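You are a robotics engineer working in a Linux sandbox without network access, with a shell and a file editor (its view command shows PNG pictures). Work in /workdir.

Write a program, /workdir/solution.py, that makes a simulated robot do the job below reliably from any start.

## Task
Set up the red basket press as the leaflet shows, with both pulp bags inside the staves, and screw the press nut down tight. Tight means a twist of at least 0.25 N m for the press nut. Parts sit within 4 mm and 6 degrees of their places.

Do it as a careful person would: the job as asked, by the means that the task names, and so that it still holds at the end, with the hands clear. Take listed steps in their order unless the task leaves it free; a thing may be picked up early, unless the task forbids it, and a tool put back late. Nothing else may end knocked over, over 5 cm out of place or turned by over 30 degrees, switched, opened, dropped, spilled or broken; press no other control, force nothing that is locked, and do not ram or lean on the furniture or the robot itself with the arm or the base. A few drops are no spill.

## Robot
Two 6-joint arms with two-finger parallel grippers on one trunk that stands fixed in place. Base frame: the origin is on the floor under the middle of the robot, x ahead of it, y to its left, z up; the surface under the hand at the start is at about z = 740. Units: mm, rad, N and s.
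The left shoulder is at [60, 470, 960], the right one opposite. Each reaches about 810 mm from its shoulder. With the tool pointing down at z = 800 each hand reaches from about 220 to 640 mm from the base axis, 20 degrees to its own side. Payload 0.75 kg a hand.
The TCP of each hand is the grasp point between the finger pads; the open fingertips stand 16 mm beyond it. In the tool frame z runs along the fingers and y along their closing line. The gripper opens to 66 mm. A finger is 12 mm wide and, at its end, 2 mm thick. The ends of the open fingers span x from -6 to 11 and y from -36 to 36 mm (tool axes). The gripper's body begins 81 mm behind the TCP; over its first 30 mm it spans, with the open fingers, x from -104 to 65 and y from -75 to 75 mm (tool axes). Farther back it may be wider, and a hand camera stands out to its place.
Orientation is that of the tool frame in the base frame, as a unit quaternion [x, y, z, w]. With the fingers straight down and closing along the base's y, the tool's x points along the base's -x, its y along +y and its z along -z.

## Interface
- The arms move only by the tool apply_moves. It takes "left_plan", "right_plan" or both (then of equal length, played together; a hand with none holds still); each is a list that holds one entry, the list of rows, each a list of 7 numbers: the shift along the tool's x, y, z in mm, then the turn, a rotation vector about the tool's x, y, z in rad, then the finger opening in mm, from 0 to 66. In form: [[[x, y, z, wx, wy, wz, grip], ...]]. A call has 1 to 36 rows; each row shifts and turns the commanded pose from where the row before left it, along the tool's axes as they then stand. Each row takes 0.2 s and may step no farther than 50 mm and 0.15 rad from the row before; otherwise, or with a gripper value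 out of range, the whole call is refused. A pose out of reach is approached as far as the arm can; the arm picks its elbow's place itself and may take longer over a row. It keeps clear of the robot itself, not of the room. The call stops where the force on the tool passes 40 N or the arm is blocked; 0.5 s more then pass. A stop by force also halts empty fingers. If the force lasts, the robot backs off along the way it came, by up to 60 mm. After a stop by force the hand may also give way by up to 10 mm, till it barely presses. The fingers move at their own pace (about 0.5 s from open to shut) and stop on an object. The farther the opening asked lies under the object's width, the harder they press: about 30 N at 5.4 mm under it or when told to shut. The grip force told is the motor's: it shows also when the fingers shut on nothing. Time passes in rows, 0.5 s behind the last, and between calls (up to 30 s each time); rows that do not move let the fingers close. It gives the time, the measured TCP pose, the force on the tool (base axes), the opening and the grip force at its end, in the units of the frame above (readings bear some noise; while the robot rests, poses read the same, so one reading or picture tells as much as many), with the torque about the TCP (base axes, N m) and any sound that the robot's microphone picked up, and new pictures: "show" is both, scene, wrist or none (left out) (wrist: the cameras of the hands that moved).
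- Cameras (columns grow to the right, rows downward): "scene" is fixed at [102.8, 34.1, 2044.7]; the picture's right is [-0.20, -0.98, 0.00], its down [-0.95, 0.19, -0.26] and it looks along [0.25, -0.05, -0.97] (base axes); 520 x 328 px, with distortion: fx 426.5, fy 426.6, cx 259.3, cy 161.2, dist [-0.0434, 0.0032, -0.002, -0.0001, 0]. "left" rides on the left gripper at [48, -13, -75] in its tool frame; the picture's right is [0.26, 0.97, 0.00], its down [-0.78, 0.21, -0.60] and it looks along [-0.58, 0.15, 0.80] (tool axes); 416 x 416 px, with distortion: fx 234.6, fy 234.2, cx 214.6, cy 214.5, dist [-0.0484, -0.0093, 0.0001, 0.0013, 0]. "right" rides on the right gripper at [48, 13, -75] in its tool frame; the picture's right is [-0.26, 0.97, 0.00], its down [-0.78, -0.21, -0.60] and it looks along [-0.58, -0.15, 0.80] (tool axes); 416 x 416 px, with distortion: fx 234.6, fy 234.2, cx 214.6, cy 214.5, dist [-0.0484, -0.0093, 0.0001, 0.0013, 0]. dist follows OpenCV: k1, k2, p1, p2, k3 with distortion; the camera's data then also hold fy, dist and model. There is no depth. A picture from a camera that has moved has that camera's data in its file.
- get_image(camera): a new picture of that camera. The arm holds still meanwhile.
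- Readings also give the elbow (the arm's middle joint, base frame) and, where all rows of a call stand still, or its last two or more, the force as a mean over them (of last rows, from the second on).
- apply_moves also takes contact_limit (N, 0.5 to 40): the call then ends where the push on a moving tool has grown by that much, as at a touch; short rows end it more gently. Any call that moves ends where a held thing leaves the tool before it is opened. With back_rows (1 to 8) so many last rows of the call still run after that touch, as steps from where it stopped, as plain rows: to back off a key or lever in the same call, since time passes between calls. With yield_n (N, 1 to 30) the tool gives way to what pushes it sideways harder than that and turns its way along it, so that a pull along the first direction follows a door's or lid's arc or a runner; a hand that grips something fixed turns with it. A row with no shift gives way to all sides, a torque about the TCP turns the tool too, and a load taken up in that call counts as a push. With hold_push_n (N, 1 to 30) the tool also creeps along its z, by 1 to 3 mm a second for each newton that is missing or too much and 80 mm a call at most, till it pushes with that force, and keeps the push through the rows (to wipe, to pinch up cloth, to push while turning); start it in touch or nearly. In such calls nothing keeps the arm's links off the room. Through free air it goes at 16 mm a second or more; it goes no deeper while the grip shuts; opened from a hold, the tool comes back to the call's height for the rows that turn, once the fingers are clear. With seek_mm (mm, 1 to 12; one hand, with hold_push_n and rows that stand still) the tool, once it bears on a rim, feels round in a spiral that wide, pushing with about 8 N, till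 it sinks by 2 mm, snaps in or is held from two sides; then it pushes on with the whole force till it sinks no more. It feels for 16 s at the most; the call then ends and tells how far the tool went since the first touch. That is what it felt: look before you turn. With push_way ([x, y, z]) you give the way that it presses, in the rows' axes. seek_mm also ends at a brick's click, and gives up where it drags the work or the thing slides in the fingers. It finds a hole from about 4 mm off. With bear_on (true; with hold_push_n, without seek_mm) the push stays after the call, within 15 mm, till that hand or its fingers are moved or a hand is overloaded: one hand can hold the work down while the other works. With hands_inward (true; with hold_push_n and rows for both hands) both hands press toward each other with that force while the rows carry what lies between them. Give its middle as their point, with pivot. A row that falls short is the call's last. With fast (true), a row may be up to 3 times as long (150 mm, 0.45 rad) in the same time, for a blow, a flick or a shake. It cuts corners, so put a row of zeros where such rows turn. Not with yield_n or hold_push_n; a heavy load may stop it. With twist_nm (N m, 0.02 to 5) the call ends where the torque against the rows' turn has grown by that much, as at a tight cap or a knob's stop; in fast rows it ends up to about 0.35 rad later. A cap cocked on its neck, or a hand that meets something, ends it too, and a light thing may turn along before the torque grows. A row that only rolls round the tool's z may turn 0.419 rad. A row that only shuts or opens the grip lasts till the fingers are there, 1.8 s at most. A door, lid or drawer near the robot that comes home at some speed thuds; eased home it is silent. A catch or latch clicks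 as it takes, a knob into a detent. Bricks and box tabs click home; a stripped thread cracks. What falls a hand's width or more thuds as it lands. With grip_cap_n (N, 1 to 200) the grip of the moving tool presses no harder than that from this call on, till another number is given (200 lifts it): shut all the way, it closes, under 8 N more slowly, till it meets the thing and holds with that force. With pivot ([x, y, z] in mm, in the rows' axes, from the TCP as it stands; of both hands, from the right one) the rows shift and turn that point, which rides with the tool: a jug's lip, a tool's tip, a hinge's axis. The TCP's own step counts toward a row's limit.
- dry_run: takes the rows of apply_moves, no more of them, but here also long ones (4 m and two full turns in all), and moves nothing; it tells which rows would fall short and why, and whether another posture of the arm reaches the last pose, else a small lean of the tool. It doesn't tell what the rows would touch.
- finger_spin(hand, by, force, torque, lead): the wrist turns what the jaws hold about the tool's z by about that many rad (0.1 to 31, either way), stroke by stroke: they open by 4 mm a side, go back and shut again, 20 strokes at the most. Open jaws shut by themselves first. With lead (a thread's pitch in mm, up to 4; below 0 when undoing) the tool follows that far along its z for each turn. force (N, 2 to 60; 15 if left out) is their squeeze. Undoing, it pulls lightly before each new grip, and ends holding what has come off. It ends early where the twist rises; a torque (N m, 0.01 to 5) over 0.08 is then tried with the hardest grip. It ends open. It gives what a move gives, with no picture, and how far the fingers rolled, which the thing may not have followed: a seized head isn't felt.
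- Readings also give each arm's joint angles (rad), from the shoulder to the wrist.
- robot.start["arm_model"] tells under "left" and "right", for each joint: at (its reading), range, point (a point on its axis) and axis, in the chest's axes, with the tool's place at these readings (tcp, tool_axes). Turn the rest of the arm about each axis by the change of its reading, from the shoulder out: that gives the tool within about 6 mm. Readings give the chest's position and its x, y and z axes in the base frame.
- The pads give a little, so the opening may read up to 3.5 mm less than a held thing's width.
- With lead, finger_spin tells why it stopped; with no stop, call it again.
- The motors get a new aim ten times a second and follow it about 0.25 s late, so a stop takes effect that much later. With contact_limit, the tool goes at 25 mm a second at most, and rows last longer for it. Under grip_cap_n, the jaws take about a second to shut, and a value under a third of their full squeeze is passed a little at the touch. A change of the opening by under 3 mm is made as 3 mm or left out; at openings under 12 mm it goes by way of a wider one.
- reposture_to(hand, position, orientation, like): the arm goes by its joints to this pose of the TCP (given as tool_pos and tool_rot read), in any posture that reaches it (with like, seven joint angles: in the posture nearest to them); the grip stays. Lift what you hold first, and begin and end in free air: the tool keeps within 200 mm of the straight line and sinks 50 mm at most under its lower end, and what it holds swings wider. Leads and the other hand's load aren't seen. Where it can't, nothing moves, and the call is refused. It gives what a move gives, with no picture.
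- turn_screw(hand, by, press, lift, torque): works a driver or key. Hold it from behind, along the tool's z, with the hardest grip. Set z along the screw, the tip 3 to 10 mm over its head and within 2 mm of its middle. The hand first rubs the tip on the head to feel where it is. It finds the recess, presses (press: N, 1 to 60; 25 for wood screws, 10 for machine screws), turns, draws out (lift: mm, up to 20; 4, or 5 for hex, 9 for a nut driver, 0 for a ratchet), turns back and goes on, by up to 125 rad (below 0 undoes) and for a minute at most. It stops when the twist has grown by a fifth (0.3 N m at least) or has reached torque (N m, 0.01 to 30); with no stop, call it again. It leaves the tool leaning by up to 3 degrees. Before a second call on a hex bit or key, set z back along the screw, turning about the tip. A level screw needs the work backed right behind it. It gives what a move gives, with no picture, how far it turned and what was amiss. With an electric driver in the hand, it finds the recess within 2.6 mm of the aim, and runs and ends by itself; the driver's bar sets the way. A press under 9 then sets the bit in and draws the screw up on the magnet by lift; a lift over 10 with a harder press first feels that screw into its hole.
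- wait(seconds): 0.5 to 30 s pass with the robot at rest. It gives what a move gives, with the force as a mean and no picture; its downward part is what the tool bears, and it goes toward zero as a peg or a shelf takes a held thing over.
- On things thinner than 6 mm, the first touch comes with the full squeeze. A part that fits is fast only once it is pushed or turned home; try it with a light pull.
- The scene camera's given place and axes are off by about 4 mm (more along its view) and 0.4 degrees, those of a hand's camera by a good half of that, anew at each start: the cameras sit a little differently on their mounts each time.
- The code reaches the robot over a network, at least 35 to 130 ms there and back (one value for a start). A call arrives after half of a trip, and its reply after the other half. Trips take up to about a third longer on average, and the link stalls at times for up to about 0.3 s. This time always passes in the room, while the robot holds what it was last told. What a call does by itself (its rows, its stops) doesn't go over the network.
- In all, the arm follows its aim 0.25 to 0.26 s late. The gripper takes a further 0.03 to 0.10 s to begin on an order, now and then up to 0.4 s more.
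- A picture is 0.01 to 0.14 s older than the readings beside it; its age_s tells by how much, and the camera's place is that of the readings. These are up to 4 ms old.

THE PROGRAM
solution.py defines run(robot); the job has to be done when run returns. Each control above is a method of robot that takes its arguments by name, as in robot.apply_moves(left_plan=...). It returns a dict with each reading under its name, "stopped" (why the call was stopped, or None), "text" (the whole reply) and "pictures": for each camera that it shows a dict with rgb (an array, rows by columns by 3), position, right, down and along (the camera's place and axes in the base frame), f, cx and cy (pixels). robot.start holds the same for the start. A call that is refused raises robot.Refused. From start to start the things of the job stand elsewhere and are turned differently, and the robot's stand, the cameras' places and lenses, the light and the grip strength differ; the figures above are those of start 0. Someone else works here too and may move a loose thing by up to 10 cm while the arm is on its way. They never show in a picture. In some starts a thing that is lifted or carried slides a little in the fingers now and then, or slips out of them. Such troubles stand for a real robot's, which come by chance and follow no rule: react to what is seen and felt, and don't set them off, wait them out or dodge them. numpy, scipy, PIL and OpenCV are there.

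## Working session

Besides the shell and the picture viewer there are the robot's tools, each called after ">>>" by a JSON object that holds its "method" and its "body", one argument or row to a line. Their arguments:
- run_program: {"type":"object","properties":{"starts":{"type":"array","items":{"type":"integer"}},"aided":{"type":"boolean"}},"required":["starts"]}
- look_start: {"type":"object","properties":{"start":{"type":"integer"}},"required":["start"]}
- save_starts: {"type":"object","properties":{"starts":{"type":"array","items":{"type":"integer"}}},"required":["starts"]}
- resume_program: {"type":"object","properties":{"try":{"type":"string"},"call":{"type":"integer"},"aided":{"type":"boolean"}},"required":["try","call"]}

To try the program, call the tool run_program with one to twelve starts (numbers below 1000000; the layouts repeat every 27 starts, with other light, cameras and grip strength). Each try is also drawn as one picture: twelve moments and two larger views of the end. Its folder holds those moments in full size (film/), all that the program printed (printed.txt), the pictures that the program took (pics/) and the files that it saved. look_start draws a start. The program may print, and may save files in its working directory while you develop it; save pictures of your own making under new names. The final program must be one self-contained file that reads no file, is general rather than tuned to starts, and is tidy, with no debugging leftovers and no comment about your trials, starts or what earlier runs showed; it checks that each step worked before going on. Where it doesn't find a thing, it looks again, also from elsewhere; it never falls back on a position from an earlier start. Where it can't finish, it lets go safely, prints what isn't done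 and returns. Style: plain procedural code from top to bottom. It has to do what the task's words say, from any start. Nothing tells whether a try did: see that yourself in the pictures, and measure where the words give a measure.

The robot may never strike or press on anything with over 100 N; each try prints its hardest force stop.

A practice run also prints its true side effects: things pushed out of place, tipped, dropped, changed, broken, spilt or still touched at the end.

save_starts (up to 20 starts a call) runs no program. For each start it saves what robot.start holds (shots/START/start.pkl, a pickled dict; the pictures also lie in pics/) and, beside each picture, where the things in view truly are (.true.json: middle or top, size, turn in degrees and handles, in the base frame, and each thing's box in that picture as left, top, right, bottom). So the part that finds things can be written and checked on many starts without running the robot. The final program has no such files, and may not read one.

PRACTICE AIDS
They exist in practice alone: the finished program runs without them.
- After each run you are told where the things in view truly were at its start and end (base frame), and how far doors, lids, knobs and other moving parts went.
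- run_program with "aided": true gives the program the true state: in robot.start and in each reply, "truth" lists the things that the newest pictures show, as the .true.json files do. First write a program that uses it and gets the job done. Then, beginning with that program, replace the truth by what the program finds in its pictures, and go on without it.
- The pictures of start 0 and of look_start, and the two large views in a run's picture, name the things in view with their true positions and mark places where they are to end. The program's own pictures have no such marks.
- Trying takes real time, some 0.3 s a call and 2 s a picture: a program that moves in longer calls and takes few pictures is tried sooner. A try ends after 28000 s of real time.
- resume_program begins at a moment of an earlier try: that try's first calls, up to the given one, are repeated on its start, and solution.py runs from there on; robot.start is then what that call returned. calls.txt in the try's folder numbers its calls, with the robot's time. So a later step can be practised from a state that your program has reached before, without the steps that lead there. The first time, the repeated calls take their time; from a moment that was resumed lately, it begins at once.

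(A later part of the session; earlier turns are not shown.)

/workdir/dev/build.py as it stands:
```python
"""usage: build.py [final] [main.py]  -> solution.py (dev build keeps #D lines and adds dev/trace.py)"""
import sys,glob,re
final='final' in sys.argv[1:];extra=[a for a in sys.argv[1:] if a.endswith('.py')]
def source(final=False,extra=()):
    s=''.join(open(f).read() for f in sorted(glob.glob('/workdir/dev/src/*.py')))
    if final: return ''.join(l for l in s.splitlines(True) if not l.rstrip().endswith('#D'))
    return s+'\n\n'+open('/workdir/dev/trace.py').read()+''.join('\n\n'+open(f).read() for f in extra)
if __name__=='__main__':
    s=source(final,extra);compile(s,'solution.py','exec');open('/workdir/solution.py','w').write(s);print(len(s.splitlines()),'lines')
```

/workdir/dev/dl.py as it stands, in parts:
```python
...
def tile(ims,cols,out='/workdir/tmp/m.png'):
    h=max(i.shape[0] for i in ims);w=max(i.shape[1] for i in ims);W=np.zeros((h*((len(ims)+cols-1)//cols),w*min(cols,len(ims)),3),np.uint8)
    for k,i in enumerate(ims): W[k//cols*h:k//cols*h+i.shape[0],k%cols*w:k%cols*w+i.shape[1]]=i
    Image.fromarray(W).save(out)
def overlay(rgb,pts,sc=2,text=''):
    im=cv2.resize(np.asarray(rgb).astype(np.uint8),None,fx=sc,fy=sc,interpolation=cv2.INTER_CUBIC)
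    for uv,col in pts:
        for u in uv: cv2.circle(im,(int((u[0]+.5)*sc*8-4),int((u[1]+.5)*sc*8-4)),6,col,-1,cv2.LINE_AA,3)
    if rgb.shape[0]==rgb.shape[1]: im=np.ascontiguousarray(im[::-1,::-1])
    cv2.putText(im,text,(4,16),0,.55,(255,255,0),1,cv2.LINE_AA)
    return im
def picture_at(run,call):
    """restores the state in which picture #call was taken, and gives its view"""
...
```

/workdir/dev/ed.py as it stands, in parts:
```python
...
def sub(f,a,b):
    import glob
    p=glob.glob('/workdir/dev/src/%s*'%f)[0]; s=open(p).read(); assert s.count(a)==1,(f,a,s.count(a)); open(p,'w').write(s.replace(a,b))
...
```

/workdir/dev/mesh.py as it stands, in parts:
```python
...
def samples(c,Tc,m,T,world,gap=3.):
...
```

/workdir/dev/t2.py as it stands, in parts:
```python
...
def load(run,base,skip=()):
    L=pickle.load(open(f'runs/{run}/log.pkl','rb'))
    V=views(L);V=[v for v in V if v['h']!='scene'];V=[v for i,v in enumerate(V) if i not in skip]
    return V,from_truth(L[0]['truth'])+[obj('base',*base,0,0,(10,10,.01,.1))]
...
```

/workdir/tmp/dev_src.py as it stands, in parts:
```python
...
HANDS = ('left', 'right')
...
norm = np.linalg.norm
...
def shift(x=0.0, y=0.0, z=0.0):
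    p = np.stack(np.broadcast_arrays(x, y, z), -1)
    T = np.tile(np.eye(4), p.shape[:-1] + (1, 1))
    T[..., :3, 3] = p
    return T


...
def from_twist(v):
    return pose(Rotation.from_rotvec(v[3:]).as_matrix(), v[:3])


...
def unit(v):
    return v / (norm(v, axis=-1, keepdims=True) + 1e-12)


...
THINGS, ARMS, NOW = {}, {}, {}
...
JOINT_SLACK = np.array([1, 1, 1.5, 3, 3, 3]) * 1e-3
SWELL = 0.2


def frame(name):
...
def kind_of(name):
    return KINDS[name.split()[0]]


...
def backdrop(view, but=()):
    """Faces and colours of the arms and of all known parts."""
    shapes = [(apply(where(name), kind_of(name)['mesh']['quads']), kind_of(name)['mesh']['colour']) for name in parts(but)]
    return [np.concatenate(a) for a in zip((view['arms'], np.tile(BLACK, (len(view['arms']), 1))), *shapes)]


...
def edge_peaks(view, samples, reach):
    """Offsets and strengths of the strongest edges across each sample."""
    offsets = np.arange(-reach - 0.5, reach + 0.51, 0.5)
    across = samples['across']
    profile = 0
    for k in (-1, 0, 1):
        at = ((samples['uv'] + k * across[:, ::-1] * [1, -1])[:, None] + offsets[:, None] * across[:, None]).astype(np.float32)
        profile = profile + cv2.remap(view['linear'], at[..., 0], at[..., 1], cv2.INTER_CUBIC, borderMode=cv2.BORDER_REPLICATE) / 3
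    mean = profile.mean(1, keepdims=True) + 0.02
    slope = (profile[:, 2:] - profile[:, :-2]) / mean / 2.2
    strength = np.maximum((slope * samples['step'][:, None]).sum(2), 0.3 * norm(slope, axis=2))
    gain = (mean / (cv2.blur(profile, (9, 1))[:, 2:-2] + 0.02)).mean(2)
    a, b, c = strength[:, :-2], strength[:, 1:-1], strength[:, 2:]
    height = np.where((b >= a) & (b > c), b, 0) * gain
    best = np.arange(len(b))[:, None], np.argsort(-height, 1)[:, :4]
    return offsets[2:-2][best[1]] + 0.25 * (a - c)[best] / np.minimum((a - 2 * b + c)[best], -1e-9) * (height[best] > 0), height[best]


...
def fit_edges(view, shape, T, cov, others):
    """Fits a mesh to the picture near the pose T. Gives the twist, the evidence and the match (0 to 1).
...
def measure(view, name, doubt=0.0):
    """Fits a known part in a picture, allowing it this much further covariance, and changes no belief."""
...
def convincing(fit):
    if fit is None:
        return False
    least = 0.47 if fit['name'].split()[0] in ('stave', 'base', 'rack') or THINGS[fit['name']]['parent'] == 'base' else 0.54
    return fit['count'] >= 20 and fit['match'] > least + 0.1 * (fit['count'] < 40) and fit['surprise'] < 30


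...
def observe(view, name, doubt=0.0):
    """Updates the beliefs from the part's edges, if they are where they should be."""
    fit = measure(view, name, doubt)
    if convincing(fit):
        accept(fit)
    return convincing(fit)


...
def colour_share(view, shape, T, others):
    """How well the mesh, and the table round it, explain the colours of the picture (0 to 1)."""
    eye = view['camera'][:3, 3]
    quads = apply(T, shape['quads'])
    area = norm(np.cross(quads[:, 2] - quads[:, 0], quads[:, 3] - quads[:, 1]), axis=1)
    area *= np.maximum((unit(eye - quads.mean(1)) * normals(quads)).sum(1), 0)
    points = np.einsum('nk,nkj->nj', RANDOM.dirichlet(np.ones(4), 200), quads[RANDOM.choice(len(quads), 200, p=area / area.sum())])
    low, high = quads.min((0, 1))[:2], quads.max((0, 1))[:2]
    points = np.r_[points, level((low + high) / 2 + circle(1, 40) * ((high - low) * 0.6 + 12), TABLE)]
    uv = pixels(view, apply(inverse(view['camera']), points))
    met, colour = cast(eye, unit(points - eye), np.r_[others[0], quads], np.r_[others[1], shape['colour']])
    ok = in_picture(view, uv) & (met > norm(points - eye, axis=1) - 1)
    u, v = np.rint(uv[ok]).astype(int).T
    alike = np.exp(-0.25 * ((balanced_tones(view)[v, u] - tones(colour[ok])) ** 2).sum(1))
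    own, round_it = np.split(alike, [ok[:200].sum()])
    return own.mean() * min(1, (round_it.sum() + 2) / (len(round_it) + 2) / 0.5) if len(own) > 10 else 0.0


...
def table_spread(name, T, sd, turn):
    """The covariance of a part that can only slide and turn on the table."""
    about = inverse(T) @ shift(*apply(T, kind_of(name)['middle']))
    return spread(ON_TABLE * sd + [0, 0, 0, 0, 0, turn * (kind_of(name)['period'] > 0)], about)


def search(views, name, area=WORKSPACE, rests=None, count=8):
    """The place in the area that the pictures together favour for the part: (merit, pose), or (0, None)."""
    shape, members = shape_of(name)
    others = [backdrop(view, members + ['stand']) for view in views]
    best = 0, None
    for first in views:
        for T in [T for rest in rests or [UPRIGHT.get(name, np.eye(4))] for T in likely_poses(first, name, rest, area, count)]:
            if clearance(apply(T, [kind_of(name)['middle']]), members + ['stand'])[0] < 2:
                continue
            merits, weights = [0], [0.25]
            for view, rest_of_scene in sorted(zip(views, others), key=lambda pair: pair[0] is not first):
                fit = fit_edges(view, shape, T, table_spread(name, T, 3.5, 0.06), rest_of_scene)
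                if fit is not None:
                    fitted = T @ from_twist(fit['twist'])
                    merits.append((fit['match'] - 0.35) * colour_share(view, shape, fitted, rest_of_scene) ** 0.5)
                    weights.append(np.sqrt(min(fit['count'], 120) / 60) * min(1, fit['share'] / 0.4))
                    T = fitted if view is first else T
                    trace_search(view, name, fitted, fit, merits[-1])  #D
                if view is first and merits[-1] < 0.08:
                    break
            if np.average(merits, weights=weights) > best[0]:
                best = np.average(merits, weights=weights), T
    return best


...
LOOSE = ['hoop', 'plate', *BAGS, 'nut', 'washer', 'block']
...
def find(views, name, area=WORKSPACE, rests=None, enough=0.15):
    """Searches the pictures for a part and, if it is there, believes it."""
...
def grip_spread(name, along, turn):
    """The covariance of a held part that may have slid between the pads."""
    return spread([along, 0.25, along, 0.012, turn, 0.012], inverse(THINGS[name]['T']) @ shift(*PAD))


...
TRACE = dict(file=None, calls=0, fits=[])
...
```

```bash
cd /workdir; cat dev/m6.py dev/trace.py dev/p1.py dev/dl.py dev/ed.py dev/st.py dev/lg.sh; ls runs | tail -20
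```

```text
main = run
def run(robot): traced(robot, main)
import pickle, os, time, copy, gzip
np.set_printoptions(precision=2, suppress=True, linewidth=170)
TRACE = dict(file=None, calls=0, fits=[])
def log(*a):
    if TRACE['file']: print(*a, file=TRACE['file'], flush=True)
def trace_fit(view, name, fit):
    if fit is None: log('   fit', view['name'], name, None); return
    log('   fit', view['name'], name, 'n=%d sh=%.2f m=%.2f s=%.1f' % (fit['count'], fit['share'], fit['match'], fit['surprise']), fit['twist'] * [1, 1, 1, 57.3, 57.3, 57.3], 'sw %.2f' % TRACE['edges'][3][6], '' if convincing(fit) else 'NO')
    TRACE['fits'].append((TRACE['calls'], view['name'], name, fit['uv'].astype(np.float32), convincing(fit)))
def trace_edges(samples, found, residual, x): TRACE['edges'] = (samples, found, residual, x)
def trace_search(view, name, T, fit, merit):
    TRACE.setdefault('search', []).append((view['name'], name, T, fit['match'], fit['count'], merit, fit['uv']))
def trace_move(hand, rows, options, reply):
    a = ARMS[hand]
    log('   move#%d' % TRACE['calls'], hand, len(rows), 'lag', ((a['aim'] - a['q']) * 1000).round(1), 'at', where(hand)[:3, 3].round(1), 'F', np.array(reply[hand + '_ft_force']), 'gap', reply[hand + '_finger_gap'], options or '', ('STOP ' + str(reply['stopped'])) if reply['stopped'] else '')
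class Tap:
    def __init__(s, robot): s.robot = robot; s.start = robot.start; s.Refused = robot.Refused; s.log = []
    def __getattr__(s, name):
        def call(**k):
            r = getattr(s.robot, name)(**k); TRACE['calls'] += 1
            s.log.append((TRACE['calls'], name, k, {a: b for a, b in r.items() if a != 'pictures'}))
            if r.get('pictures'): checkpoint('pic', r); log('  picture #%d' % TRACE['calls'], list(r['pictures']))
            t = r.get('text', '')
            if name != 'apply_moves' and name != 'get_image' or 'sound' in t or 'heard' in t: log('   text:', ' | '.join(l for l in t.splitlines() if not l.startswith(('left_', 'right_', 'chest', 't:'))))
            return r
        return call
def checkpoint(tag, reply=None):
    now = {k: v for k, v in NOW.items() if k not in ('robot', 'reply', 'cov', 'views', 'aims')}
    pics = {k: dict(p, rgb=None) for k, p in reply['pictures'].items()} if reply else None
    with gzip.open('ck/%s%04d.gz' % (tag, TRACE['calls']), 'wb', 1) as f: pickle.dump((THINGS, ARMS, now, NOW['cov'] if tag != 'pic' else NOW['cov'].astype(np.float32), pics, TRACE['calls']), f)
    if tag != 'pic': log('CHECKPOINT', tag, TRACE['calls'])
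def restore(path):
    t, a, n, cov, pics, calls = pickle.load(gzip.open(path))
    THINGS.clear(); THINGS.update(t); ARMS.clear(); ARMS.update(a); NOW.update(n, cov=cov.astype(float)); TRACE['calls'] = calls
    return pics
def traced(robot, main):
    os.makedirs('ck', exist_ok=True); TRACE.update(file=open('log.txt', 'w'), calls=0, fits=[]); tap = Tap(robot); t0 = time.time(); c0 = time.process_time()
    try: main(tap)
    except Exception:
        import traceback; log(traceback.format_exc()); print(traceback.format_exc()[-600:])
    finally:
        log('END calls', TRACE['calls'], 'real %.0f cpu %.0f' % (time.time() - t0, time.process_time() - c0)); checkpoint('end')
        pickle.dump((tap.log, TRACE['fits']), open('calls.pkl', 'wb'))
def resume(robot, path):
    restore('/workdir/runs/' + path); NOW.update(robot=robot); note_readings(robot.start)
    for a in ARMS.values(): a.setdefault('sense', None)
def brief(plan):
    t = lambda g: 't%d z%d w%d' % (round(np.arccos(-g['T'][2, 2]) / DEG * -np.sign(g['T'][2, 0] + 1e-9)), round(apply(g['T'], PAD)[2]), g['width'])
    log('PLAN', '#%d' % TRACE['calls'], plan['name'], plan['hand'], 'held' if holder(plan['name']) else 'pick', 'cost %.1f' % plan['cost'], t(plan), *(('-> hand-over', t(plan['take'])) if 'take' in plan else ()), *(('-> spot', plan['spot'][:2, 3].round()) if 'spot' in plan else ()))
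def mishap(trouble):
    log('MISHAP', '#%d' % TRACE['calls'], trouble); checkpoint('mishap'); TRACE.setdefault('mishaps', []).append('#%d %s' % (TRACE['calls'], str(trouble)[:70]))
def state(tag):
    name, seat, turn = NOW['job']; v = to_twist(inverse(where('base') @ seat) @ where(name) @ inverse(turn))
    H = relative(name, 'base')[1]
    log('== ', tag, (v * [1, 1, 1, 57.3, 57.3, 57.3]).round(1), 'sd', np.sqrt(np.diag(H @ NOW['cov'] @ H.T)) * [1, 1, 1, 57.3, 57.3, 57.3])
"""offline planning of the whole job on a survey checkpoint"""
exec(open('/workdir/dev/dl.py').read())
def offline(run):
    restore(glob.glob(run+'/ck/end*.gz')[0]); NOW.update({'unknown up to':0,'seated':[]}); out=[]
    t0=time.time()
    for label,step,*a in steps():
        if not a: 
            try:
                put('nut','base',shift(z=185),np.eye(6))
                h,g,y=turning_plan(GRIPS['nut'], variants('nut', True), [10, 15, -15, -45, -70, -95]) if step is screw_down else turning_plan(WRENCH_GRIPS, variants('nut'), [0, 0, -21, -21])
                out.append('%s%d'%(h[0],np.arccos(-g[2,2])/DEG))
            except Trouble as e: out.append('TURN!')
            continue
        names,seat=a; k=names[0].split()[0]
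        if names[0] not in THINGS: out.append(k+'?'); continue
        try: p=best_plan(candidates(names),where('base')@seat,SEATING[k]['way'])
        except Trouble: out.append(k+':NONE'); p=dict(name=candidates(names)[0])
        else: out.append(('' if k=='stave' else k+':')+p['hand'][0]+('H' if 'take' in p else 'T' if 'spot' in p else '')+'%.0f'%p['cost'])
        put(p['name'],'base',seat,np.eye(6)); NOW['seated'].append(p['name'])
    print(run.split('/')[-1],' '.join(out),'%.0fs'%(time.time()-t0),flush=True)
for r in sys.argv[1:]: offline('/workdir/runs/'+r)
import sys,json,glob
sys.path.insert(0,'/workdir/dev')
from build import source
exec(compile(source(),'/workdir/tmp/dev_src.py','exec'));open('/workdir/tmp/dev_src.py','w').write(source())
from PIL import Image
def tile(ims,cols,out='/workdir/tmp/m.png'):
    h=max(i.shape[0] for i in ims);w=max(i.shape[1] for i in ims);W=np.zeros((h*((len(ims)+cols-1)//cols),w*min(cols,len(ims)),3),np.uint8)
    for k,i in enumerate(ims): W[k//cols*h:k//cols*h+i.shape[0],k%cols*w:k%cols*w+i.shape[1]]=i
    Image.fromarray(W).save(out)
def overlay(rgb,pts,sc=2,text=''):
    im=cv2.resize(np.asarray(rgb).astype(np.uint8),None,fx=sc,fy=sc,interpolation=cv2.INTER_CUBIC)
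    for uv,col in pts:
        for u in uv: cv2.circle(im,(int((u[0]+.5)*sc*8-4),int((u[1]+.5)*sc*8-4)),6,col,-1,cv2.LINE_AA,3)
    if rgb.shape[0]==rgb.shape[1]: im=np.ascontiguousarray(im[::-1,::-1])
    cv2.putText(im,text,(4,16),0,.55,(255,255,0),1,cv2.LINE_AA)
    return im
def picture_at(run,call):
    """restores the state in which picture #call was taken, and gives its view"""
    d=glob.glob('/workdir/runs/'+run)[0]
    if d not in LOGS: LOGS[d]=pickle.load(open(d+'/calls.pkl','rb'))
    calls=[c for c,n,k,r in LOGS[d][0] if n=='get_image']
    files=[f for f in sorted(glob.glob(d+'/pics/*.png'),key=lambda f:int(f.split('/')[-1].split('_')[0])) if not f.split('/')[-1].startswith('000_')][-len(calls):]
    (cam,p),=restore(d+'/ck/pic%04d.gz'%call).items()
    p['rgb']=np.array(Image.open(files[calls.index(call)]).convert('RGB'))
    class R:
        def get_image(s,camera): return dict(pictures={cam:p})
    NOW['robot']=R(); return look(cam)
LOGS={}
def show_edges(view,w=150,sc=4,text=''):
    s,found,res,x=TRACE['edges']; uv=s['uv']; m=(uv.min(0)+uv.max(0))/2; off=np.clip(m-w/2,0,np.array(view['size'])-w).astype(int)
    rgb=view['rgb'][off[1]:off[1]+w,off[0]:off[0]+w]; rgb=255*(rgb/max(np.percentile(rgb,99),1)).clip(0,1)**0.8
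    return overlay(rgb,[((uv-off)[found>.5],(0,255,0)),((uv-off)[found<=.5],(255,0,255))],sc,text)
import re
def sub(f,a,b):
    import glob
    p=glob.glob('/workdir/dev/src/%s*'%f)[0]; s=open(p).read(); assert s.count(a)==1,(f,a,s.count(a)); open(p,'w').write(s.replace(a,b))
def redef(f,name,new):
    """replaces a whole top-level function"""
    import glob
    p=glob.glob('/workdir/dev/src/%s*'%f)[0]; s=open(p).read()
    m=re.search(r'^def %s\(.*?(?=^\S|\Z)'%name,s[:],re.S|re.M); i=m.start(); j=re.search(r'\n\n\n(?=\S)|\n*\Z',s[i:]).start()+i
    open(p,'w').write(s[:i]+new.strip('\n')+s[j:] if new.strip() else s[:i]+s[j:].lstrip('\n'))
"""st.py RUN : one line per start: aims per step (letters: hand; H hand-over, T table; ! mishap)"""
import sys,glob,re
for d in sorted(glob.glob('/workdir/runs/%s*'%sys.argv[1]),key=lambda d:int(d.split('start')[-1])):
    L=open(d+'/log.txt').read(); out=[]
    for b in L.split('\nSTEP ')[1:]:
        lab=b.split('\n')[0]; hands=re.findall(r'PLAN \S+ .*?(left|right) held',b)
        k='' if 'stave' in lab else lab.split()[-1][:2]+':'
        if 'screwing' in lab: out.append('screw:%d'%b.count('STROKE')+'!'*b.count('MISHAP')); continue
        if 'tightening' in lab: out.append('wrench:%d'%b.count('WRENCH')+'!'*b.count('MISHAP')); continue
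        out.append(k+(hands[-1][0] if hands else '')+'H'*len(re.findall(r'held.*hand-over',b))+'T'*len(re.findall(r'held.*spot',b))+str(len(re.findall(r'== +poised',b)))+'!'*b.count('MISHAP'))
    print(d.split('start')[-1].rjust(3),' '.join(out),'|',*re.findall(r'GAVE UP (.{0,50})',L),'CRASH'*('Traceback' in L))
#!/bin/bash
# lg.sh RUN [pattern] : short log
grep -v "move#.*gap [0-9.]*  $" /workdir/runs/$1*/log.txt | grep -E "${2:-.}" | sed 's/  */ /g; s/\[ /[/g; s/ \]/]/g' | cut -c1-${W:-150}
030_start3
030_start8
031_start0
031_start14
031_start3
032_start10
032_start12
032_start15
032_start17
032_start18
032_start20
032_start21
032_start4
032_start5
032_start6
032_start7
032_start9
033_start6
034_start6
035_start6
```

```bash
cd /workdir; cat dev/v5.py dev/v6.py; ls dev; python dev/st.py 032; du -sh runs; df -h . | tail -1
```

```text
exec(open('/workdir/dev/dl.py').read())
run=sys.argv[1]; d='/workdir/runs/'+run; log_,fits=pickle.load(open(d+'/calls.pkl','rb'))
calls=sorted({(c,cam,n) for c,cam,n,uv,ok in fits if n.startswith('stave')})
R={}
for c,cam,n in calls:
    v=picture_at(run,c); par=THINGS[n]['parent']
    if par in HANDS:
        near=norm(where(n)[:2,3]-where('base')[:2,3])
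        kind=('own' if par==cam else 'other')+(' hover' if near<64 else ' approach' if near<85 else ' air'); doubt=grip_spread(name:=n,0.8,0.025)
    else: kind=par; doubt=0.0
    f=measure(v,n,doubt); T0=THINGS[n]['T']
    if f is None: R.setdefault(kind,[]).append((0,0,0,0)); continue
    THINGS[n]['T']=T0@from_twist(f['twist'])@shift(z=110)@spin('x',0.1)@spin('y',.1)@shift(z=-110); g=measure(v,n,doubt)
    THINGS[n]['T']=T0@from_twist(f['twist'])@shift(z=26); h=measure(v,n,doubt)
    R.setdefault(kind,[]).append((f['count'],f['match'],g['match'] if g and g['surprise']<30 else 0,h['match'] if h and h['surprise']<30 else 0))
for k,r in sorted(R.items()):
    r=np.array(r); print(run,k,len(r),'n',np.percentile(r[:,0],[0,50]),'match',np.percentile(r[:,1],[0,10,50,90]),'tilted',np.percentile(r[:,2],[50,90,100]),'raised',np.percentile(r[:,3],[50,90,100]))
exec(open('/workdir/dev/dl.py').read())
ims=[]
for run,name,xy in [('032_start5','nut',(346,-369)),('032_start20','nut',(334,-479)),('032_start7','washer',(446,-411)),('032_start5','block',(548,-399))]:
    d='/workdir/runs/'+run; L=pickle.load(open(d+'/calls.pkl','rb'))[0]
    calls=[c for c,n,k,r in L if n=='get_image'][7:13]
    for c in calls:
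        v=picture_at(run,c); 
        uv=pixels(v,apply(inverse(v['camera']),[*xy,750]))
        if not in_picture(v,uv,10): continue
        if name in parts(): forget(name)
        TRACE['search']=[]; m,T=search([v],name,(xy[0]-30,xy[0]+30,xy[1]-30,xy[1]+30))
        if T is None: print(run,c,'none'); continue
        others=backdrop(v,[name,'stand']); f=fit_edges(v,kind_of(name)['mesh'],T,table_spread(name,T,2,.03),others)
        cs=colour_share(v,kind_of(name)['mesh'],T,others)
        print(run,c,v['name'],name,'merit %.2f match %.2f n %d colour %.2f'%(m,f['match'],f['count'],cs))
        w=70; off=np.clip(uv-w/2,0,np.array(v['size'])-w).astype(int)
        ims.append(overlay(v['rgb'][off[1]:off[1]+w,off[0]:off[0]+w],[],3,'%s %d'%(run[9:],c)))
tile(ims,6)
ba.py
build.py
crop.py
dl.py
e2.py
e3.py
e4.py
ed.py
ex.py
f1.py
k0.py
k1.py
kin.py
lg.sh
lib.py
m1.py
m2.py
m3.py
m4.py
m5.py
m6.py
m7.py
mesh.py
mont.py
mv.py
ov.py
p1.py
parts.py
pf.py
src
st.py
t1.py
t2.py
t3.py
t4.py
t5.py
t6.py
trace.py
u1.py
u2.py
u3.py
u4.py
u5.py
u6.py
v1.py
v2.py
v3.py
v4.py
v5.py
v6.py
v7.py
v8.py
v9.py
  4 ba:r1 ba:l1 l1 l1 l1 l1 rH1 rH3 rH1 0!!!!!!! | the fingers did not get round the stave 1 
  5  | the nut was not found 
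  6 ba:l1 ba:lT0!!!!!!! | no hand can bring the bag 0 to its place 
  7  | the washer was not found 
  9 ba:l1 ba:l1 rH2 rH1 l1 l4! rH1 l1 l3 l2 l4! l1 l1 l4! ho:r1 pl:r1 bl:0!!!!!!! | no hand can bring the block to its place 
 10 ba:r1 ba:l1 rH1 l3 l1 l1 rH1 r1 rH1 rH1 l1 rH1 rH3 rH1 ho:r1 pl:r2 bl:r1! wa:r1 nu:r1 screw:25 wrench:3!! | 
 12 ba:r1 ba:r2 r2 rH1 l3 l1 r4! r1 rH1 rH1 r1 r1 r2 rH1 ho:r1 pl:r1 bl:r2! wa:r1 nu:r1 screw:24 wrench:3 | 
 15 ba:l2 ba:r1 l2 rH1 rH2 l1 l2 l1 l3 l1 l1 l1 l1 l1 ho:r1 pl:r1 bl:r5! wa:r1 nu:lT1 screw:28 wrench:3!! | 
 17 ba:l1 ba:lT1 rH2 l3 l1 rH1 l1 l2 l1 l1 l3! l1 l1 l1 ho:r1 pl:r1 bl:0!!!!!!! | no hand can bring the block to its place 
 18 ba:r1 ba:rT1 rH1 l1 l1 rH1 rH1 l1 l1 l2 l2 l1 l1 l1 ho:r1 pl:r1! bl:0!!!!!!! | no hand can bring the block to its place 
 20  | the nut was not found 
 21 ba:l1 ba:l1 rH16!!!!! rH3 l1 l1 l6! l1 l1 l1 l2 l1 l1 l1 ho:r1 pl:r2 bl:r7!! wa:r1 nu:lT1! screw:26 wrench:2!!!!!!! | the nut is not on the spindle 
1.4G	runs
/dev/vda        252G  3.9G   78G   5% /
```

```bash
cd /workdir; export OMP_NUM_THREADS=1 OPENBLAS_NUM_THREADS=1; cp -r dev/src tmp/src_032; cat > dev/v10.py <<'E'
"""match of true vs displaced fits of loose parts, over all pictures of runs"""
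exec(open('/workdir/dev/dl.py').read())
R={}
for run in sys.argv[1:]:
    d='/workdir/runs/'+run; log_,fits=pickle.load(open(d+'/calls.pkl','rb'))
    calls=sorted({(c,cam,n) for c,cam,n,uv,ok in fits if n.split()[0] in('block','nut','washer','plate','hoop','bag')})
    seen={}
    for c,cam,n in calls:
        t=pickle.load(gzip.open(d+'/ck/pic%04d.gz'%c))[0]; par=t[n]['parent']; kind=n.split()[0]+' '+('held' if par in HANDS else par)
        seen[kind]=seen.get(kind,0)+1
        if seen[kind]>3: continue
        v=picture_at(run,c)
        doubt=grip_spread(n,0.8,0.025) if par in HANDS else 0.0
        f=measure(v,n,doubt); T0=THINGS[n]['T']
        if f is None: continue
        THINGS[n]['T']=T0@from_twist(f['twist'])@shift(-60,40,0 if par=='table' else 30); g=measure(v,n,doubt)
        R.setdefault(kind,[]).append((f['count'],f['match'],g['match'] if g and g['surprise']<30 and g['count']>20 else 0))
for k,r in sorted(R.items()):
    r=np.array(r); print(k.ljust(13),len(r),'match',np.percentile(r[:,1],[0,10,50,90]),'false',np.percentile(r[:,2],[50,90,100]))
E
time python dev/v10.py 032_start10 032_start12 032_start15 032_start21; python dev/v6.py
```

```text
bag base      8 match [0.65 0.68 0.72 0.77] false [0.21 0.41 0.55]
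bag held      12 match [0.64 0.67 0.73 0.76] false [0.2  0.31 0.34]
bag table     8 match [0.67 0.7  0.74 0.76] false [0.21 0.31 0.35]
block base    4 match [0.5  0.52 0.63 0.69] false [0.32 0.44 0.44]
block held    12 match [0.63 0.63 0.74 0.79] false [0. 0. 0.]
block table   7 match [0.55 0.57 0.64 0.78] false [0.14 0.19 0.19]
hoop base     12 match [0.6  0.63 0.78 0.82] false [0.19 0.24 0.26]
hoop held     12 match [0.61 0.65 0.75 0.8 ] false [0. 0. 0.]
hoop table    4 match [0.6  0.61 0.65 0.7 ] false [0.15 0.25 0.29]
nut base      12 match [0.65 0.66 0.75 0.78] false [0.34 0.44 0.45]
nut held      12 match [0.65 0.7  0.75 0.79] false [0.   0.31 0.36]
nut table     8 match [0.16 0.49 0.66 0.73] false [0.12 0.22 0.27]
plate base    12 match [0.74 0.75 0.77 0.83] false [0.15 0.29 0.29]
plate held    12 match [0.64 0.65 0.68 0.76] false [0.2  0.29 0.3 ]
plate table   4 match [0.71 0.73 0.81 0.82] false [0.06 0.16 0.18]
washer base   4 match [0.56 0.58 0.72 0.84] false [0.23 0.28 0.29]
washer held   12 match [0.73 0.73 0.78 0.81] false [0.   0.25 0.38]
washer table  4 match [0.77 0.78 0.8  0.82] false [0.   0.06 0.09]
032_start5 19 right nut merit 0.13 match 0.57 n 59 colour 0.62
032_start5 21 right nut merit 0.07 match 0.48 n 55 colour 0.47
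032_start5 28 scene nut merit 0.13 match 0.54 n 45 colour 0.71
032_start5 29 scene nut merit 0.12 match 0.52 n 45 colour 0.73
032_start20 21 right nut merit 0.14 match 0.56 n 71 colour 0.61
032_start20 28 scene nut merit 0.00 match 0.36 n 23 colour 0.22
032_start20 29 scene nut merit 0.01 match 0.38 n 21 colour 0.25
032_start7 19 right washer merit 0.20 match 0.83 n 16 colour 0.38
032_start7 21 right washer merit 0.05 match 0.82 n 20 colour 0.03
032_start7 23 right washer merit 0.10 match 0.79 n 26 colour 0.14
032_start7 28 scene washer merit 0.09 match 0.81 n 11 colour 0.09
032_start7 29 scene washer merit 0.08 match 0.81 n 11 colour 0.08
032_start5 19 right block merit 0.23 match 0.70 n 27 colour 0.84
032_start5 21 right block merit 0.12 match 0.51 n 66 colour 0.78
032_start5 23 right block merit 0.03 match 0.39 n 53 colour 0.73
032_start5 25 none
032_start5 28 scene block merit 0.17 match 0.59 n 59 colour 0.88
032_start5 29 scene block merit 0.18 match 0.60 n 59 colour 0.90
real	0m32.608s
user	0m32.119s
sys	0m0.349s
```

```bash
cd /workdir; export OMP_NUM_THREADS=1 OPENBLAS_NUM_THREADS=1; python - <<'E'
exec(open('dev/ed.py').read())
sub('3',"""    strength = np.maximum((slope * samples['step'][:, None]).sum(2), 0.3 * norm(slope, axis=2))
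""","""    alike = np.exp(50 * (samples['step'] @ samples['step'].T - 1))
    step = unit(0.02 * samples['step'] + alike @ slope[:, np.abs(offsets[1:-1]) < 1.1].mean(1) / (alike.sum(1, keepdims=True) + 8))
    strength = np.maximum((slope * unit(step + samples['step'])[:, None]).sum(2), 0.3 * norm(slope, axis=2))
""")
E
python dev/v10.py 032_start10 032_start12 032_start15 032_start21 | grep -E "block|nut"; python dev/v6.py
```

```text
block base    4 match [0.52 0.53 0.63 0.71] false [0.32 0.44 0.45]
block held    12 match [0.63 0.64 0.75 0.79] false [0. 0. 0.]
block table   7 match [0.56 0.57 0.62 0.78] false [0.16 0.25 0.29]
nut base      12 match [0.67 0.68 0.75 0.78] false [0.33 0.4  0.46]
nut held      12 match [0.67 0.71 0.76 0.8 ] false [0.   0.31 0.41]
nut table     8 match [0.15 0.5  0.67 0.73] false [0.14 0.24 0.28]
032_start5 19 right nut merit 0.15 match 0.61 n 60 colour 0.60
032_start5 21 right nut merit 0.14 match 0.60 n 55 colour 0.45
032_start5 28 scene nut merit 0.17 match 0.57 n 43 colour 0.75
032_start5 29 scene nut merit 0.15 match 0.56 n 43 colour 0.73
032_start20 21 right nut merit 0.14 match 0.58 n 68 colour 0.60
032_start20 28 scene nut merit 0.01 match 0.42 n 14 colour 0.35
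032_start20 29 scene nut merit 0.02 match 0.39 n 21 colour 0.24
032_start7 19 right washer merit 0.20 match 0.86 n 16 colour 0.39
032_start7 21 right washer merit 0.06 match 0.86 n 20 colour 0.03
032_start7 23 right washer merit 0.12 match 0.80 n 26 colour 0.12
032_start7 28 scene washer merit 0.10 match 0.86 n 11 colour 0.09
032_start7 29 scene washer merit 0.10 match 0.86 n 11 colour 0.09
032_start5 19 right block merit 0.24 match 0.68 n 31 colour 0.80
032_start5 21 right block merit 0.04 match 0.40 n 49 colour 0.70
032_start5 23 right block merit 0.03 match 0.39 n 53 colour 0.80
032_start5 25 none
032_start5 28 scene block merit 0.06 match 0.59 n 59 colour 0.83
032_start5 29 scene block merit 0.19 match 0.60 n 59 colour 0.85
```

View /workdir/tmp/m.png

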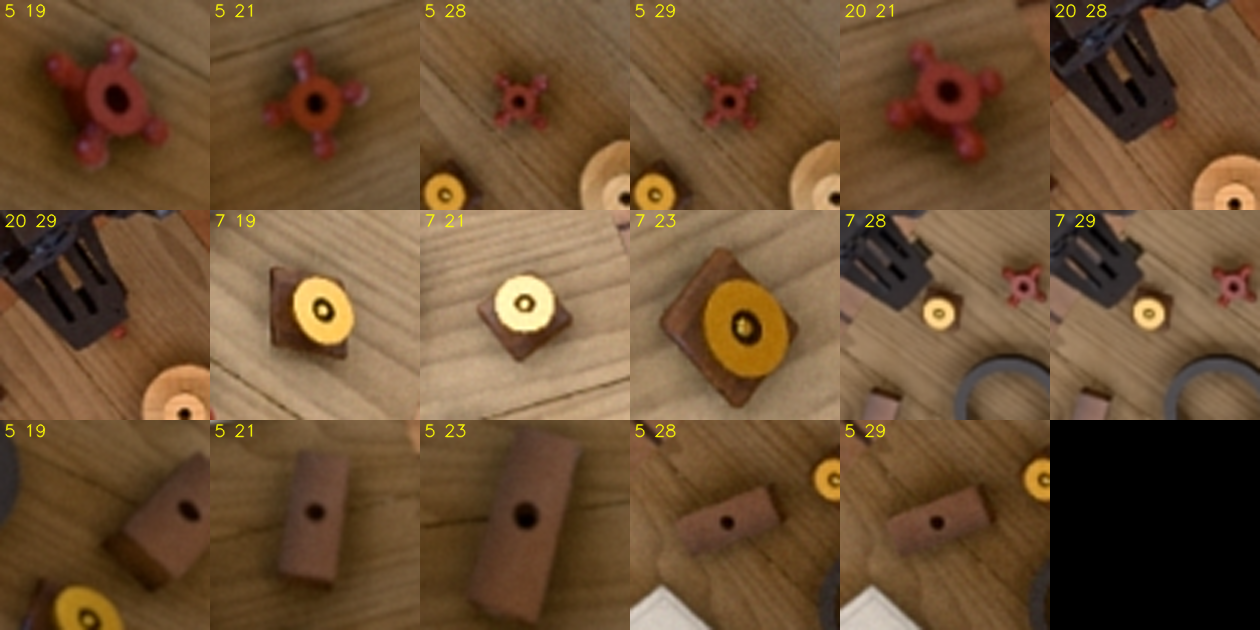

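```bash
cd /workdir; export OMP_NUM_THREADS=1 OPENBLAS_NUM_THREADS=1; python - <<'E'
exec(open('dev/ed.py').read())
sub('3',"""    alike = np.exp(50 * (samples['step'] @ samples['step'].T - 1))
    step = unit(0.02 * samples['step'] + alike @ slope[:, np.abs(offsets[1:-1]) < 1.1].mean(1) / (alike.sum(1, keepdims=True) + 8))
    strength = np.maximum((slope * unit(step + samples['step'])[:, None]).sum(2), 0.3 * norm(slope, axis=2))
""","""    hue = slope - slope.mean(2, keepdims=True)
    strength = np.maximum((slope * samples['step'][:, None]).sum(2), norm(0.3 * slope + HUE * hue, axis=2))
""")
sub('3',"SWELL = 0.2\n","SWELL = 0.2\nimport os; HUE = float(os.environ.get('HUE', 1))  #D\n")
E
for h in 0.8 1.6; do HUE=$h python dev/v10.py 032_start10 032_start12 032_start15 032_start21 > tmp/a$h.txt & HUE=$h python dev/v6.py > tmp/b$h.txt; wait; done; paste <(cut -c1-75 tmp/a0.8.txt) <(cut -c17-75 tmp/a1.6.txt); paste tmp/b0.8.txt <(cut -d' ' -f5- tmp/b1.6.txt)
```

```text
bag base      8 match [0.65 0.69 0.72 0.78] false [0.27 0.43 0.56]	match [0.67 0.69 0.74 0.78] false [0.3  0.44 0.56]
bag held      12 match [0.64 0.66 0.74 0.76] false [0.23 0.31 0.36]	 match [0.65 0.67 0.75 0.77] false [0.3  0.33 0.41]
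bag table     8 match [0.68 0.71 0.74 0.76] false [0.22 0.32 0.36]	match [0.69 0.72 0.74 0.77] false [0.28 0.33 0.37]
block base    4 match [0.57 0.59 0.67 0.73] false [0.32 0.46 0.47]	match [0.62 0.63 0.7  0.74] false [0.36 0.57 0.61]
block held    12 match [0.39 0.68 0.75 0.8 ] false [0. 0. 0.]	 match [0.74 0.75 0.78 0.81] false [0. 0. 0.]
block table   7 match [0.59 0.61 0.67 0.78] false [0.13 0.19 0.22]	match [0.65 0.66 0.69 0.79] false [0.16 0.24 0.27]
hoop base     12 match [0.69 0.72 0.8  0.82] false [0.21 0.27 0.32]	 match [0.75 0.76 0.81 0.83] false [0.23 0.33 0.34]
hoop held     12 match [0.67 0.7  0.76 0.8 ] false [0. 0. 0.]	 match [0.7  0.72 0.77 0.81] false [0. 0. 0.]
hoop table    4 match [0.61 0.65 0.74 0.77] false [0.16 0.26 0.29]	match [0.64 0.68 0.77 0.8 ] false [0.2  0.28 0.32]
nut base      12 match [0.71 0.72 0.78 0.8 ] false [0.35 0.42 0.47]	 match [0.74 0.75 0.8  0.82] false [0.36 0.47 0.52]
nut held      12 match [0.73 0.73 0.77 0.81] false [0.   0.34 0.36]	 match [0.75 0.75 0.79 0.82] false [0.   0.37 0.43]
nut table     8 match [0.18 0.55 0.72 0.76] false [0.15 0.25 0.29]	match [0.21 0.57 0.76 0.78] false [0.18 0.27 0.29]
plate base    12 match [0.75 0.76 0.79 0.83] false [0.17 0.3  0.32]	 match [0.78 0.78 0.8  0.83] false [0.21 0.33 0.36]
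plate held    12 match [0.66 0.67 0.7  0.77] false [0.21 0.3  0.31]	 match [0.7  0.71 0.73 0.78] false [0.22 0.33 0.35]
plate table   4 match [0.74 0.76 0.81 0.83] false [0.05 0.15 0.17]	match [0.77 0.78 0.82 0.84] false [0.06 0.17 0.19]
washer base   4 match [0.62 0.63 0.74 0.85] false [0.25 0.3  0.31]	match [0.68 0.69 0.77 0.85] false [0.26 0.32 0.34]
washer held   12 match [0.77 0.77 0.8  0.83] false [0.   0.24 0.39]	 match [0.79 0.8  0.81 0.84] false [0.   0.26 0.38]
washer table  4 match [0.79 0.79 0.81 0.83] false [0.   0.11 0.15]	match [0.78 0.79 0.81 0.83] false [0.   0.13 0.18]
032_start5 19 right nut merit 0.18 match 0.64 n 60 colour 0.62	merit 0.23 match 0.72 n 61 colour 0.60
032_start5 21 right nut merit 0.18 match 0.67 n 55 colour 0.46	merit 0.23 match 0.76 n 55 colour 0.46
032_start5 28 scene nut merit 0.16 match 0.65 n 44 colour 0.74	merit 0.10 match 0.60 n 44 colour 0.62
032_start5 29 scene nut merit 0.18 match 0.62 n 46 colour 0.72	merit 0.24 match 0.72 n 47 colour 0.73
032_start20 21 right nut merit 0.19 match 0.64 n 67 colour 0.62	merit 0.24 match 0.71 n 72 colour 0.61
032_start20 28 scene nut merit 0.02 match 0.46 n 15 colour 0.35	merit 0.03 match 0.48 n 11 colour 0.37
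032_start20 29 scene nut merit 0.01 match 0.39 n 21 colour 0.26	merit 0.02 match 0.41 n 21 colour 0.25
032_start7 19 right washer merit 0.20 match 0.84 n 16 colour 0.39	merit 0.20 match 0.84 n 16 colour 0.42
032_start7 21 right washer merit 0.05 match 0.82 n 20 colour 0.03	merit 0.06 match 0.82 n 20 colour 0.03
032_start7 23 right washer merit 0.12 match 0.79 n 27 colour 0.13	merit 0.13 match 0.80 n 27 colour 0.13
032_start7 28 scene washer merit 0.09 match 0.82 n 11 colour 0.09	merit 0.10 match 0.83 n 11 colour 0.09
032_start7 29 scene washer merit 0.09 match 0.82 n 11 colour 0.09	merit 0.09 match 0.83 n 11 colour 0.09
032_start5 19 right block merit 0.24 match 0.71 n 27 colour 0.80	merit 0.24 match 0.68 n 33 colour 0.78
032_start5 21 right block merit 0.05 match 0.43 n 53 colour 0.76	merit 0.08 match 0.48 n 53 colour 0.76
032_start5 23 right block merit 0.08 match 0.46 n 53 colour 0.85	merit 0.15 match 0.57 n 53 colour 0.81
032_start5 25 none	
032_start5 28 scene block merit 0.21 match 0.64 n 59 colour 0.87	merit 0.25 match 0.69 n 59 colour 0.86
032_start5 29 scene block merit 0.23 match 0.67 n 59 colour 0.86	merit 0.25 match 0.72 n 59 colour 0.88
```

```bash
cd /workdir; export OMP_NUM_THREADS=1 OPENBLAS_NUM_THREADS=1; for h in 0 1.3; do (HUE=$h python dev/v5.py 032_start15;HUE=$h python dev/v5.py 032_start21) > tmp/a$h.txt & done; wait; cat tmp/a0.txt tmp/a1.3.txt | cut -c10-
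```

```text
15 base 12 n [46. 67.] match [0.57 0.61 0.68 0.73] tilted [0.47 0.58 0.58] raised [0.47 0.5  0.51]
15 other air 2 n [87.  95.5] match [0.76 0.76 0.78 0.8 ] tilted [0.42 0.44 0.45] raised [0.59 0.62 0.63]
15 other hover 13 n [20. 46.] match [0.55 0.62 0.75 0.79] tilted [0.27 0.69 0.77] raised [0.52 0.73 0.78]
15 own approach 12 n [ 80. 109.] match [0.64 0.65 0.69 0.73] tilted [0.37 0.56 0.72] raised [0.56 0.58 0.64]
15 own hover 17 n [29. 90.] match [0.56 0.61 0.65 0.74] tilted [0.38 0.51 0.56] raised [0.54 0.59 0.65]
15 rack 12 n [35. 75.] match [0.54 0.62 0.7  0.75] tilted [0.39 0.49 0.54] raised [0.48 0.55 0.6 ]
21 base 12 n [33.  67.5] match [0.58 0.59 0.66 0.78] tilted [0.51 0.59 0.66] raised [0.47 0.49 0.5 ]
21 other air 2 n [ 98.  102.5] match [0.71 0.71 0.72 0.73] tilted [0.39 0.39 0.39] raised [0.55 0.56 0.57]
21 other hover 38 n [24.  65.5] match [0.2  0.58 0.73 0.76] tilted [0.56 0.67 0.75] raised [0.57 0.73 0.79]
21 own approach 18 n [ 61. 103.] match [0.68 0.68 0.71 0.75] tilted [0.35 0.68 0.74] raised [0.6  0.66 0.8 ]
21 own hover 35 n [58. 99.] match [0.38 0.52 0.67 0.73] tilted [0.2  0.48 0.63] raised [0.58 0.66 0.81]
21 rack 12 n [36. 88.] match [0.58 0.66 0.7  0.75] tilted [0.41 0.49 0.52] raised [0.46 0.54 0.61]
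15 base 12 n [42. 66.] match [0.67 0.68 0.72 0.78] tilted [0.53 0.59 0.61] raised [0.5  0.58 0.6 ]
15 other air 2 n [83.  91.5] match [0.82 0.82 0.83 0.83] tilted [0.44 0.48 0.49] raised [0.63 0.66 0.67]
15 other hover 13 n [20. 47.] match [0.75 0.76 0.78 0.82] tilted [0.35 0.75 0.77] raised [0.56 0.75 0.8 ]
15 own approach 12 n [ 76.  108.5] match [0.65 0.68 0.75 0.79] tilted [0.39 0.57 0.58] raised [0.58 0.63 0.67]
15 own hover 17 n [33. 91.] match [0.64 0.66 0.73 0.78] tilted [0.41 0.54 0.56] raised [0.58 0.64 0.69]
15 rack 12 n [35.  75.5] match [0.63 0.7  0.73 0.78] tilted [0.45 0.54 0.58] raised [0.52 0.59 0.62]
21 base 12 n [40.  68.5] match [0.61 0.65 0.7  0.79] tilted [0.51 0.61 0.66] raised [0.49 0.55 0.58]
21 other air 2 n [ 93.  100.5] match [0.75 0.75 0.77 0.79] tilted [0.4  0.43 0.44] raised [0.58 0.6  0.61]
21 other hover 38 n [21.  66.5] match [0.23 0.7  0.74 0.78] tilted [0.59 0.7  0.77] raised [0.62 0.75 0.78]
21 own approach 18 n [ 63. 104.] match [0.64 0.69 0.73 0.76] tilted [0.4  0.67 0.75] raised [0.61 0.67 0.82]
21 own hover 35 n [ 58. 103.] match [0.44 0.54 0.71 0.77] tilted [0.24 0.54 0.67] raised [0.62 0.69 0.81]
21 rack 12 n [33.  86.5] match [0.67 0.68 0.76 0.81] tilted [0.45 0.51 0.57] raised [0.5  0.55 0.62]
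```

```bash
cd /workdir; export OMP_NUM_THREADS=1 OPENBLAS_NUM_THREADS=1; python - <<'E'
exec(open('dev/ed.py').read())
sub('3',"import os; HUE = float(os.environ.get('HUE', 1))  #D\n","")
sub('3',"HUE * hue","1.3 * hue")
sub('3',"least = 0.47 if","least = 0.52 if")
sub('3',"== 'base' else 0.54","== 'base' else 0.56")
sub('4',"return own.mean() * min(","return (0.1 + own.mean()) * min(")
sub('4',"(fit['match'] - 0.35)","(fit['match'] - 0.4)")
sub('4',"merits[-1] < 0.08","merits[-1] < 0.07")
E
cat > dev/v11.py <<'E'
"""survey merits, true and best false"""
exec(open('/workdir/dev/dl.py').read())
for run in sys.argv[1:]:
    d='/workdir/runs/'+run; L=pickle.load(open(d+'/calls.pkl','rb'))[0]
    pics=[(c,k['camera']) for c,n,k,r in L if n=='get_image']
    last=[i for i,(c,cam) in enumerate(pics) if cam=='scene'][1]
    views=[picture_at(run,c) for c,cam in pics[last-4:last+1]]; views=views[-1:]+views[:-1]
    out=[]
    for name in LOOSE:
        m,T=search(views,name); out.append(m)
        if T is not None: find(views,name,(T[0,3]-40,T[0,3]+40,T[1,3]-40,T[1,3]+40),enough=0)
    false=[search(views,name.split()[0]+' x' if name!='washer' else 'nut y')[0] for name in LOOSE[:3]+LOOSE[4:5]+LOOSE[6:]]
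    print(run,np.array(out),'false',np.array(false),flush=True)
E
(python dev/v11.py 032_start{4,5,6,7,9,10} > tmp/a.txt 2>&1 & python dev/v11.py 032_start{12,15,17,18,20,21} > tmp/b.txt 2>&1; wait); cat tmp/a.txt tmp/b.txt
```

```text
032_start4 [0.36 0.34 0.38 0.38 0.29 0.23 0.27] false [0.04 0.   0.18 0.03 0.1 ]
032_start5 [0.35 0.35 0.36 0.35 0.25 0.31 0.2 ] false [0.02 0.04 0.13 0.04 0.15]
032_start6 [0.38 0.39 0.39 0.35 0.27 0.2  0.33] false [0.03 0.05 0.12 0.05 0.1 ]
032_start7 [0.4  0.43 0.37 0.36 0.31 0.18 0.34] false [0.04 0.04 0.19 0.05 0.15]
032_start9 [0.37 0.37 0.37 0.36 0.26 0.3  0.32] false [0.04 0.04 0.08 0.05 0.1 ]
032_start10 [0.37 0.34 0.33 0.33 0.28 0.28 0.3 ] false [0.37 0.03 0.14 0.05 0.11]
032_start12 [0.4  0.38 0.39 0.34 0.26 0.21 0.3 ] false [0.4  0.03 0.29 0.05 0.1 ]
032_start15 [0.37 0.34 0.37 0.36 0.26 0.32 0.31] false [0.05 0.05 0.2  0.06 0.08]
032_start17 [0 0 0 0 0 0 0] false [0 0 0 0 0]
032_start18 [0.39 0.41 0.39 0.38 0.3  0.22 0.33] false [0.38 0.05 0.13 0.07 0.12]
032_start20 [0.36 0.3  0.37 0.35 0.2  0.2  0.3 ] false [0.36 0.01 0.15 0.01 0.09]
032_start21 [0.34 0.34 0.35 0.34 0.24 0.33 0.27] false [0.3  0.05 0.21 0.05 0.14]
```

```bash
cd /workdir; dev/lg.sh 032_start17 "find|picture" | head -30; grep -h "find \(leaflet\|base\|rack\)" runs/03[02]*/log.txt | awk '{print $2,$3}' | sort | awk '{a[$1]=a[$1]" "$2} END{for(k in a)print k,a[k]}'
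```

```text
 picture #3 ['scene']
 find leaflet 0.39 (array([652., 18., 740.]), -4)
 find base 0.01 (array([389., 305., 740.]), -5)
 picture #4 ['scene']
 picture #6 ['right']
 find base 0 None
 find base 0 None
 picture #8 ['right']
 find base 0.02 (array([650., -355., 740.]), -10)
 find base 0 None
 picture #10 ['right']
 find base 0.1 (array([462., -18., 740.]), -10)
 find base 0.09 (array([463., -18., 740.]), -21)
 picture #12 ['right']
 find base 0.02 (array([648., -340., 740.]), 14)
 find base 0 None
 picture #14 ['left']
 find base 0.2 (array([479., -1., 740.]), 3)
 find rack 0.21 (array([446., 266., 740.]), 0)
 picture #16 ['left']
 picture #18 ['left']
 picture #20 ['left']
 picture #23 ['right']
 picture #25 ['right']
 picture #27 ['right']
 picture #30 ['right']
 picture #32 ['right']
 picture #34 ['right']
 picture #36 ['left']
 picture #39 ['scene']
base  0 0 0 0 0.01 0.02 0.02 0.09 0.1 0.16 0.2 0.28 0.28 0.28 0.28 0.29 0.3 0.31 0.31 0.31 0.32 0.32 0.32 0.32 0.32 0.32 0.33 0.33 0.33 0.33 0.34 0.34 0.34
leaflet  0.29 0.29 0.31 0.32 0.32 0.34 0.35 0.35 0.37 0.37 0.38 0.38 0.38 0.38 0.39 0.39 0.39 0.39 0.39 0.39 0.39 0.39 0.4 0.4
rack  0.21 0.26 0.26 0.27 0.27 0.27 0.27 0.27 0.27 0.27 0.27 0.27 0.28 0.28 0.28 0.28 0.29 0.29 0.3 0.3 0.3 0.31 0.32 0.33
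```

```bash
cd /workdir; export OMP_NUM_THREADS=1 OPENBLAS_NUM_THREADS=1; cat > tmp/q.py <<'E'
exec(open('/workdir/dev/dl.py').read())
v=picture_at('032_start17',3); find([v],'leaflet',(550, 950, -400, 300)); observe(v,'leaflet')
TRACE['search']=[]; m,T=search([v],'base'); print(m,T[:3,3])
for s in TRACE['search']: print(s[2][:3,3],s[3],s[4],s[5])
T=shift(479,-1,740); f=fit_edges(v,kind_of('base')['mesh'],T,table_spread('base',T,5,.06),backdrop(v)); print(f['match'],f['twist'])
tile([overlay(v['rgb'],[(f['uv'],(0,255,0))],2)],1)
E
python tmp/q.py; grep -l "find base 0.16" runs/03*/log.txt
```

```text
0.021788976392866817 [389.88 303.79 740.  ]
[ 737.03 -536.91  740.  ] 0.3773325722905163 62 -0.010433806132496656
[ 596.02 -500.33  740.  ] 0.43017925376511923 66 0.011793132250060961
[ 662.8  -498.66  740.  ] 0.3639838964122395 69 -0.014374716243912695
[ 574.07 -564.67  740.  ] 0.3973294298558707 67 -0.001081874118140716
[ 433.82 -554.88  740.  ] 0.345689751153401 68 -0.021875133628940183
[ 399.52 -564.71  740.  ] 0.3451759694666918 67 -0.018236735347993284
[389.88 303.79 740.  ] 0.46854236903843005 132 0.02651616491545503
[374.38 284.31 740.  ] 0.4430950388233691 125 0.016918071928830172
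runs/030_start13/log.txtTraceback (most recent call last):
  File "/workdir/tmp/q.py", line 5, in <module>
    T=shift(479,-1,740); f=fit_edges(v,kind_of('base')['mesh'],T,table_spread('base',T,5,.06),backdrop(v)); print(f['match'],f['twist'])
                                                                                                                  ~^^^^^^^^^
TypeError: 'NoneType' object is not subscriptable
```

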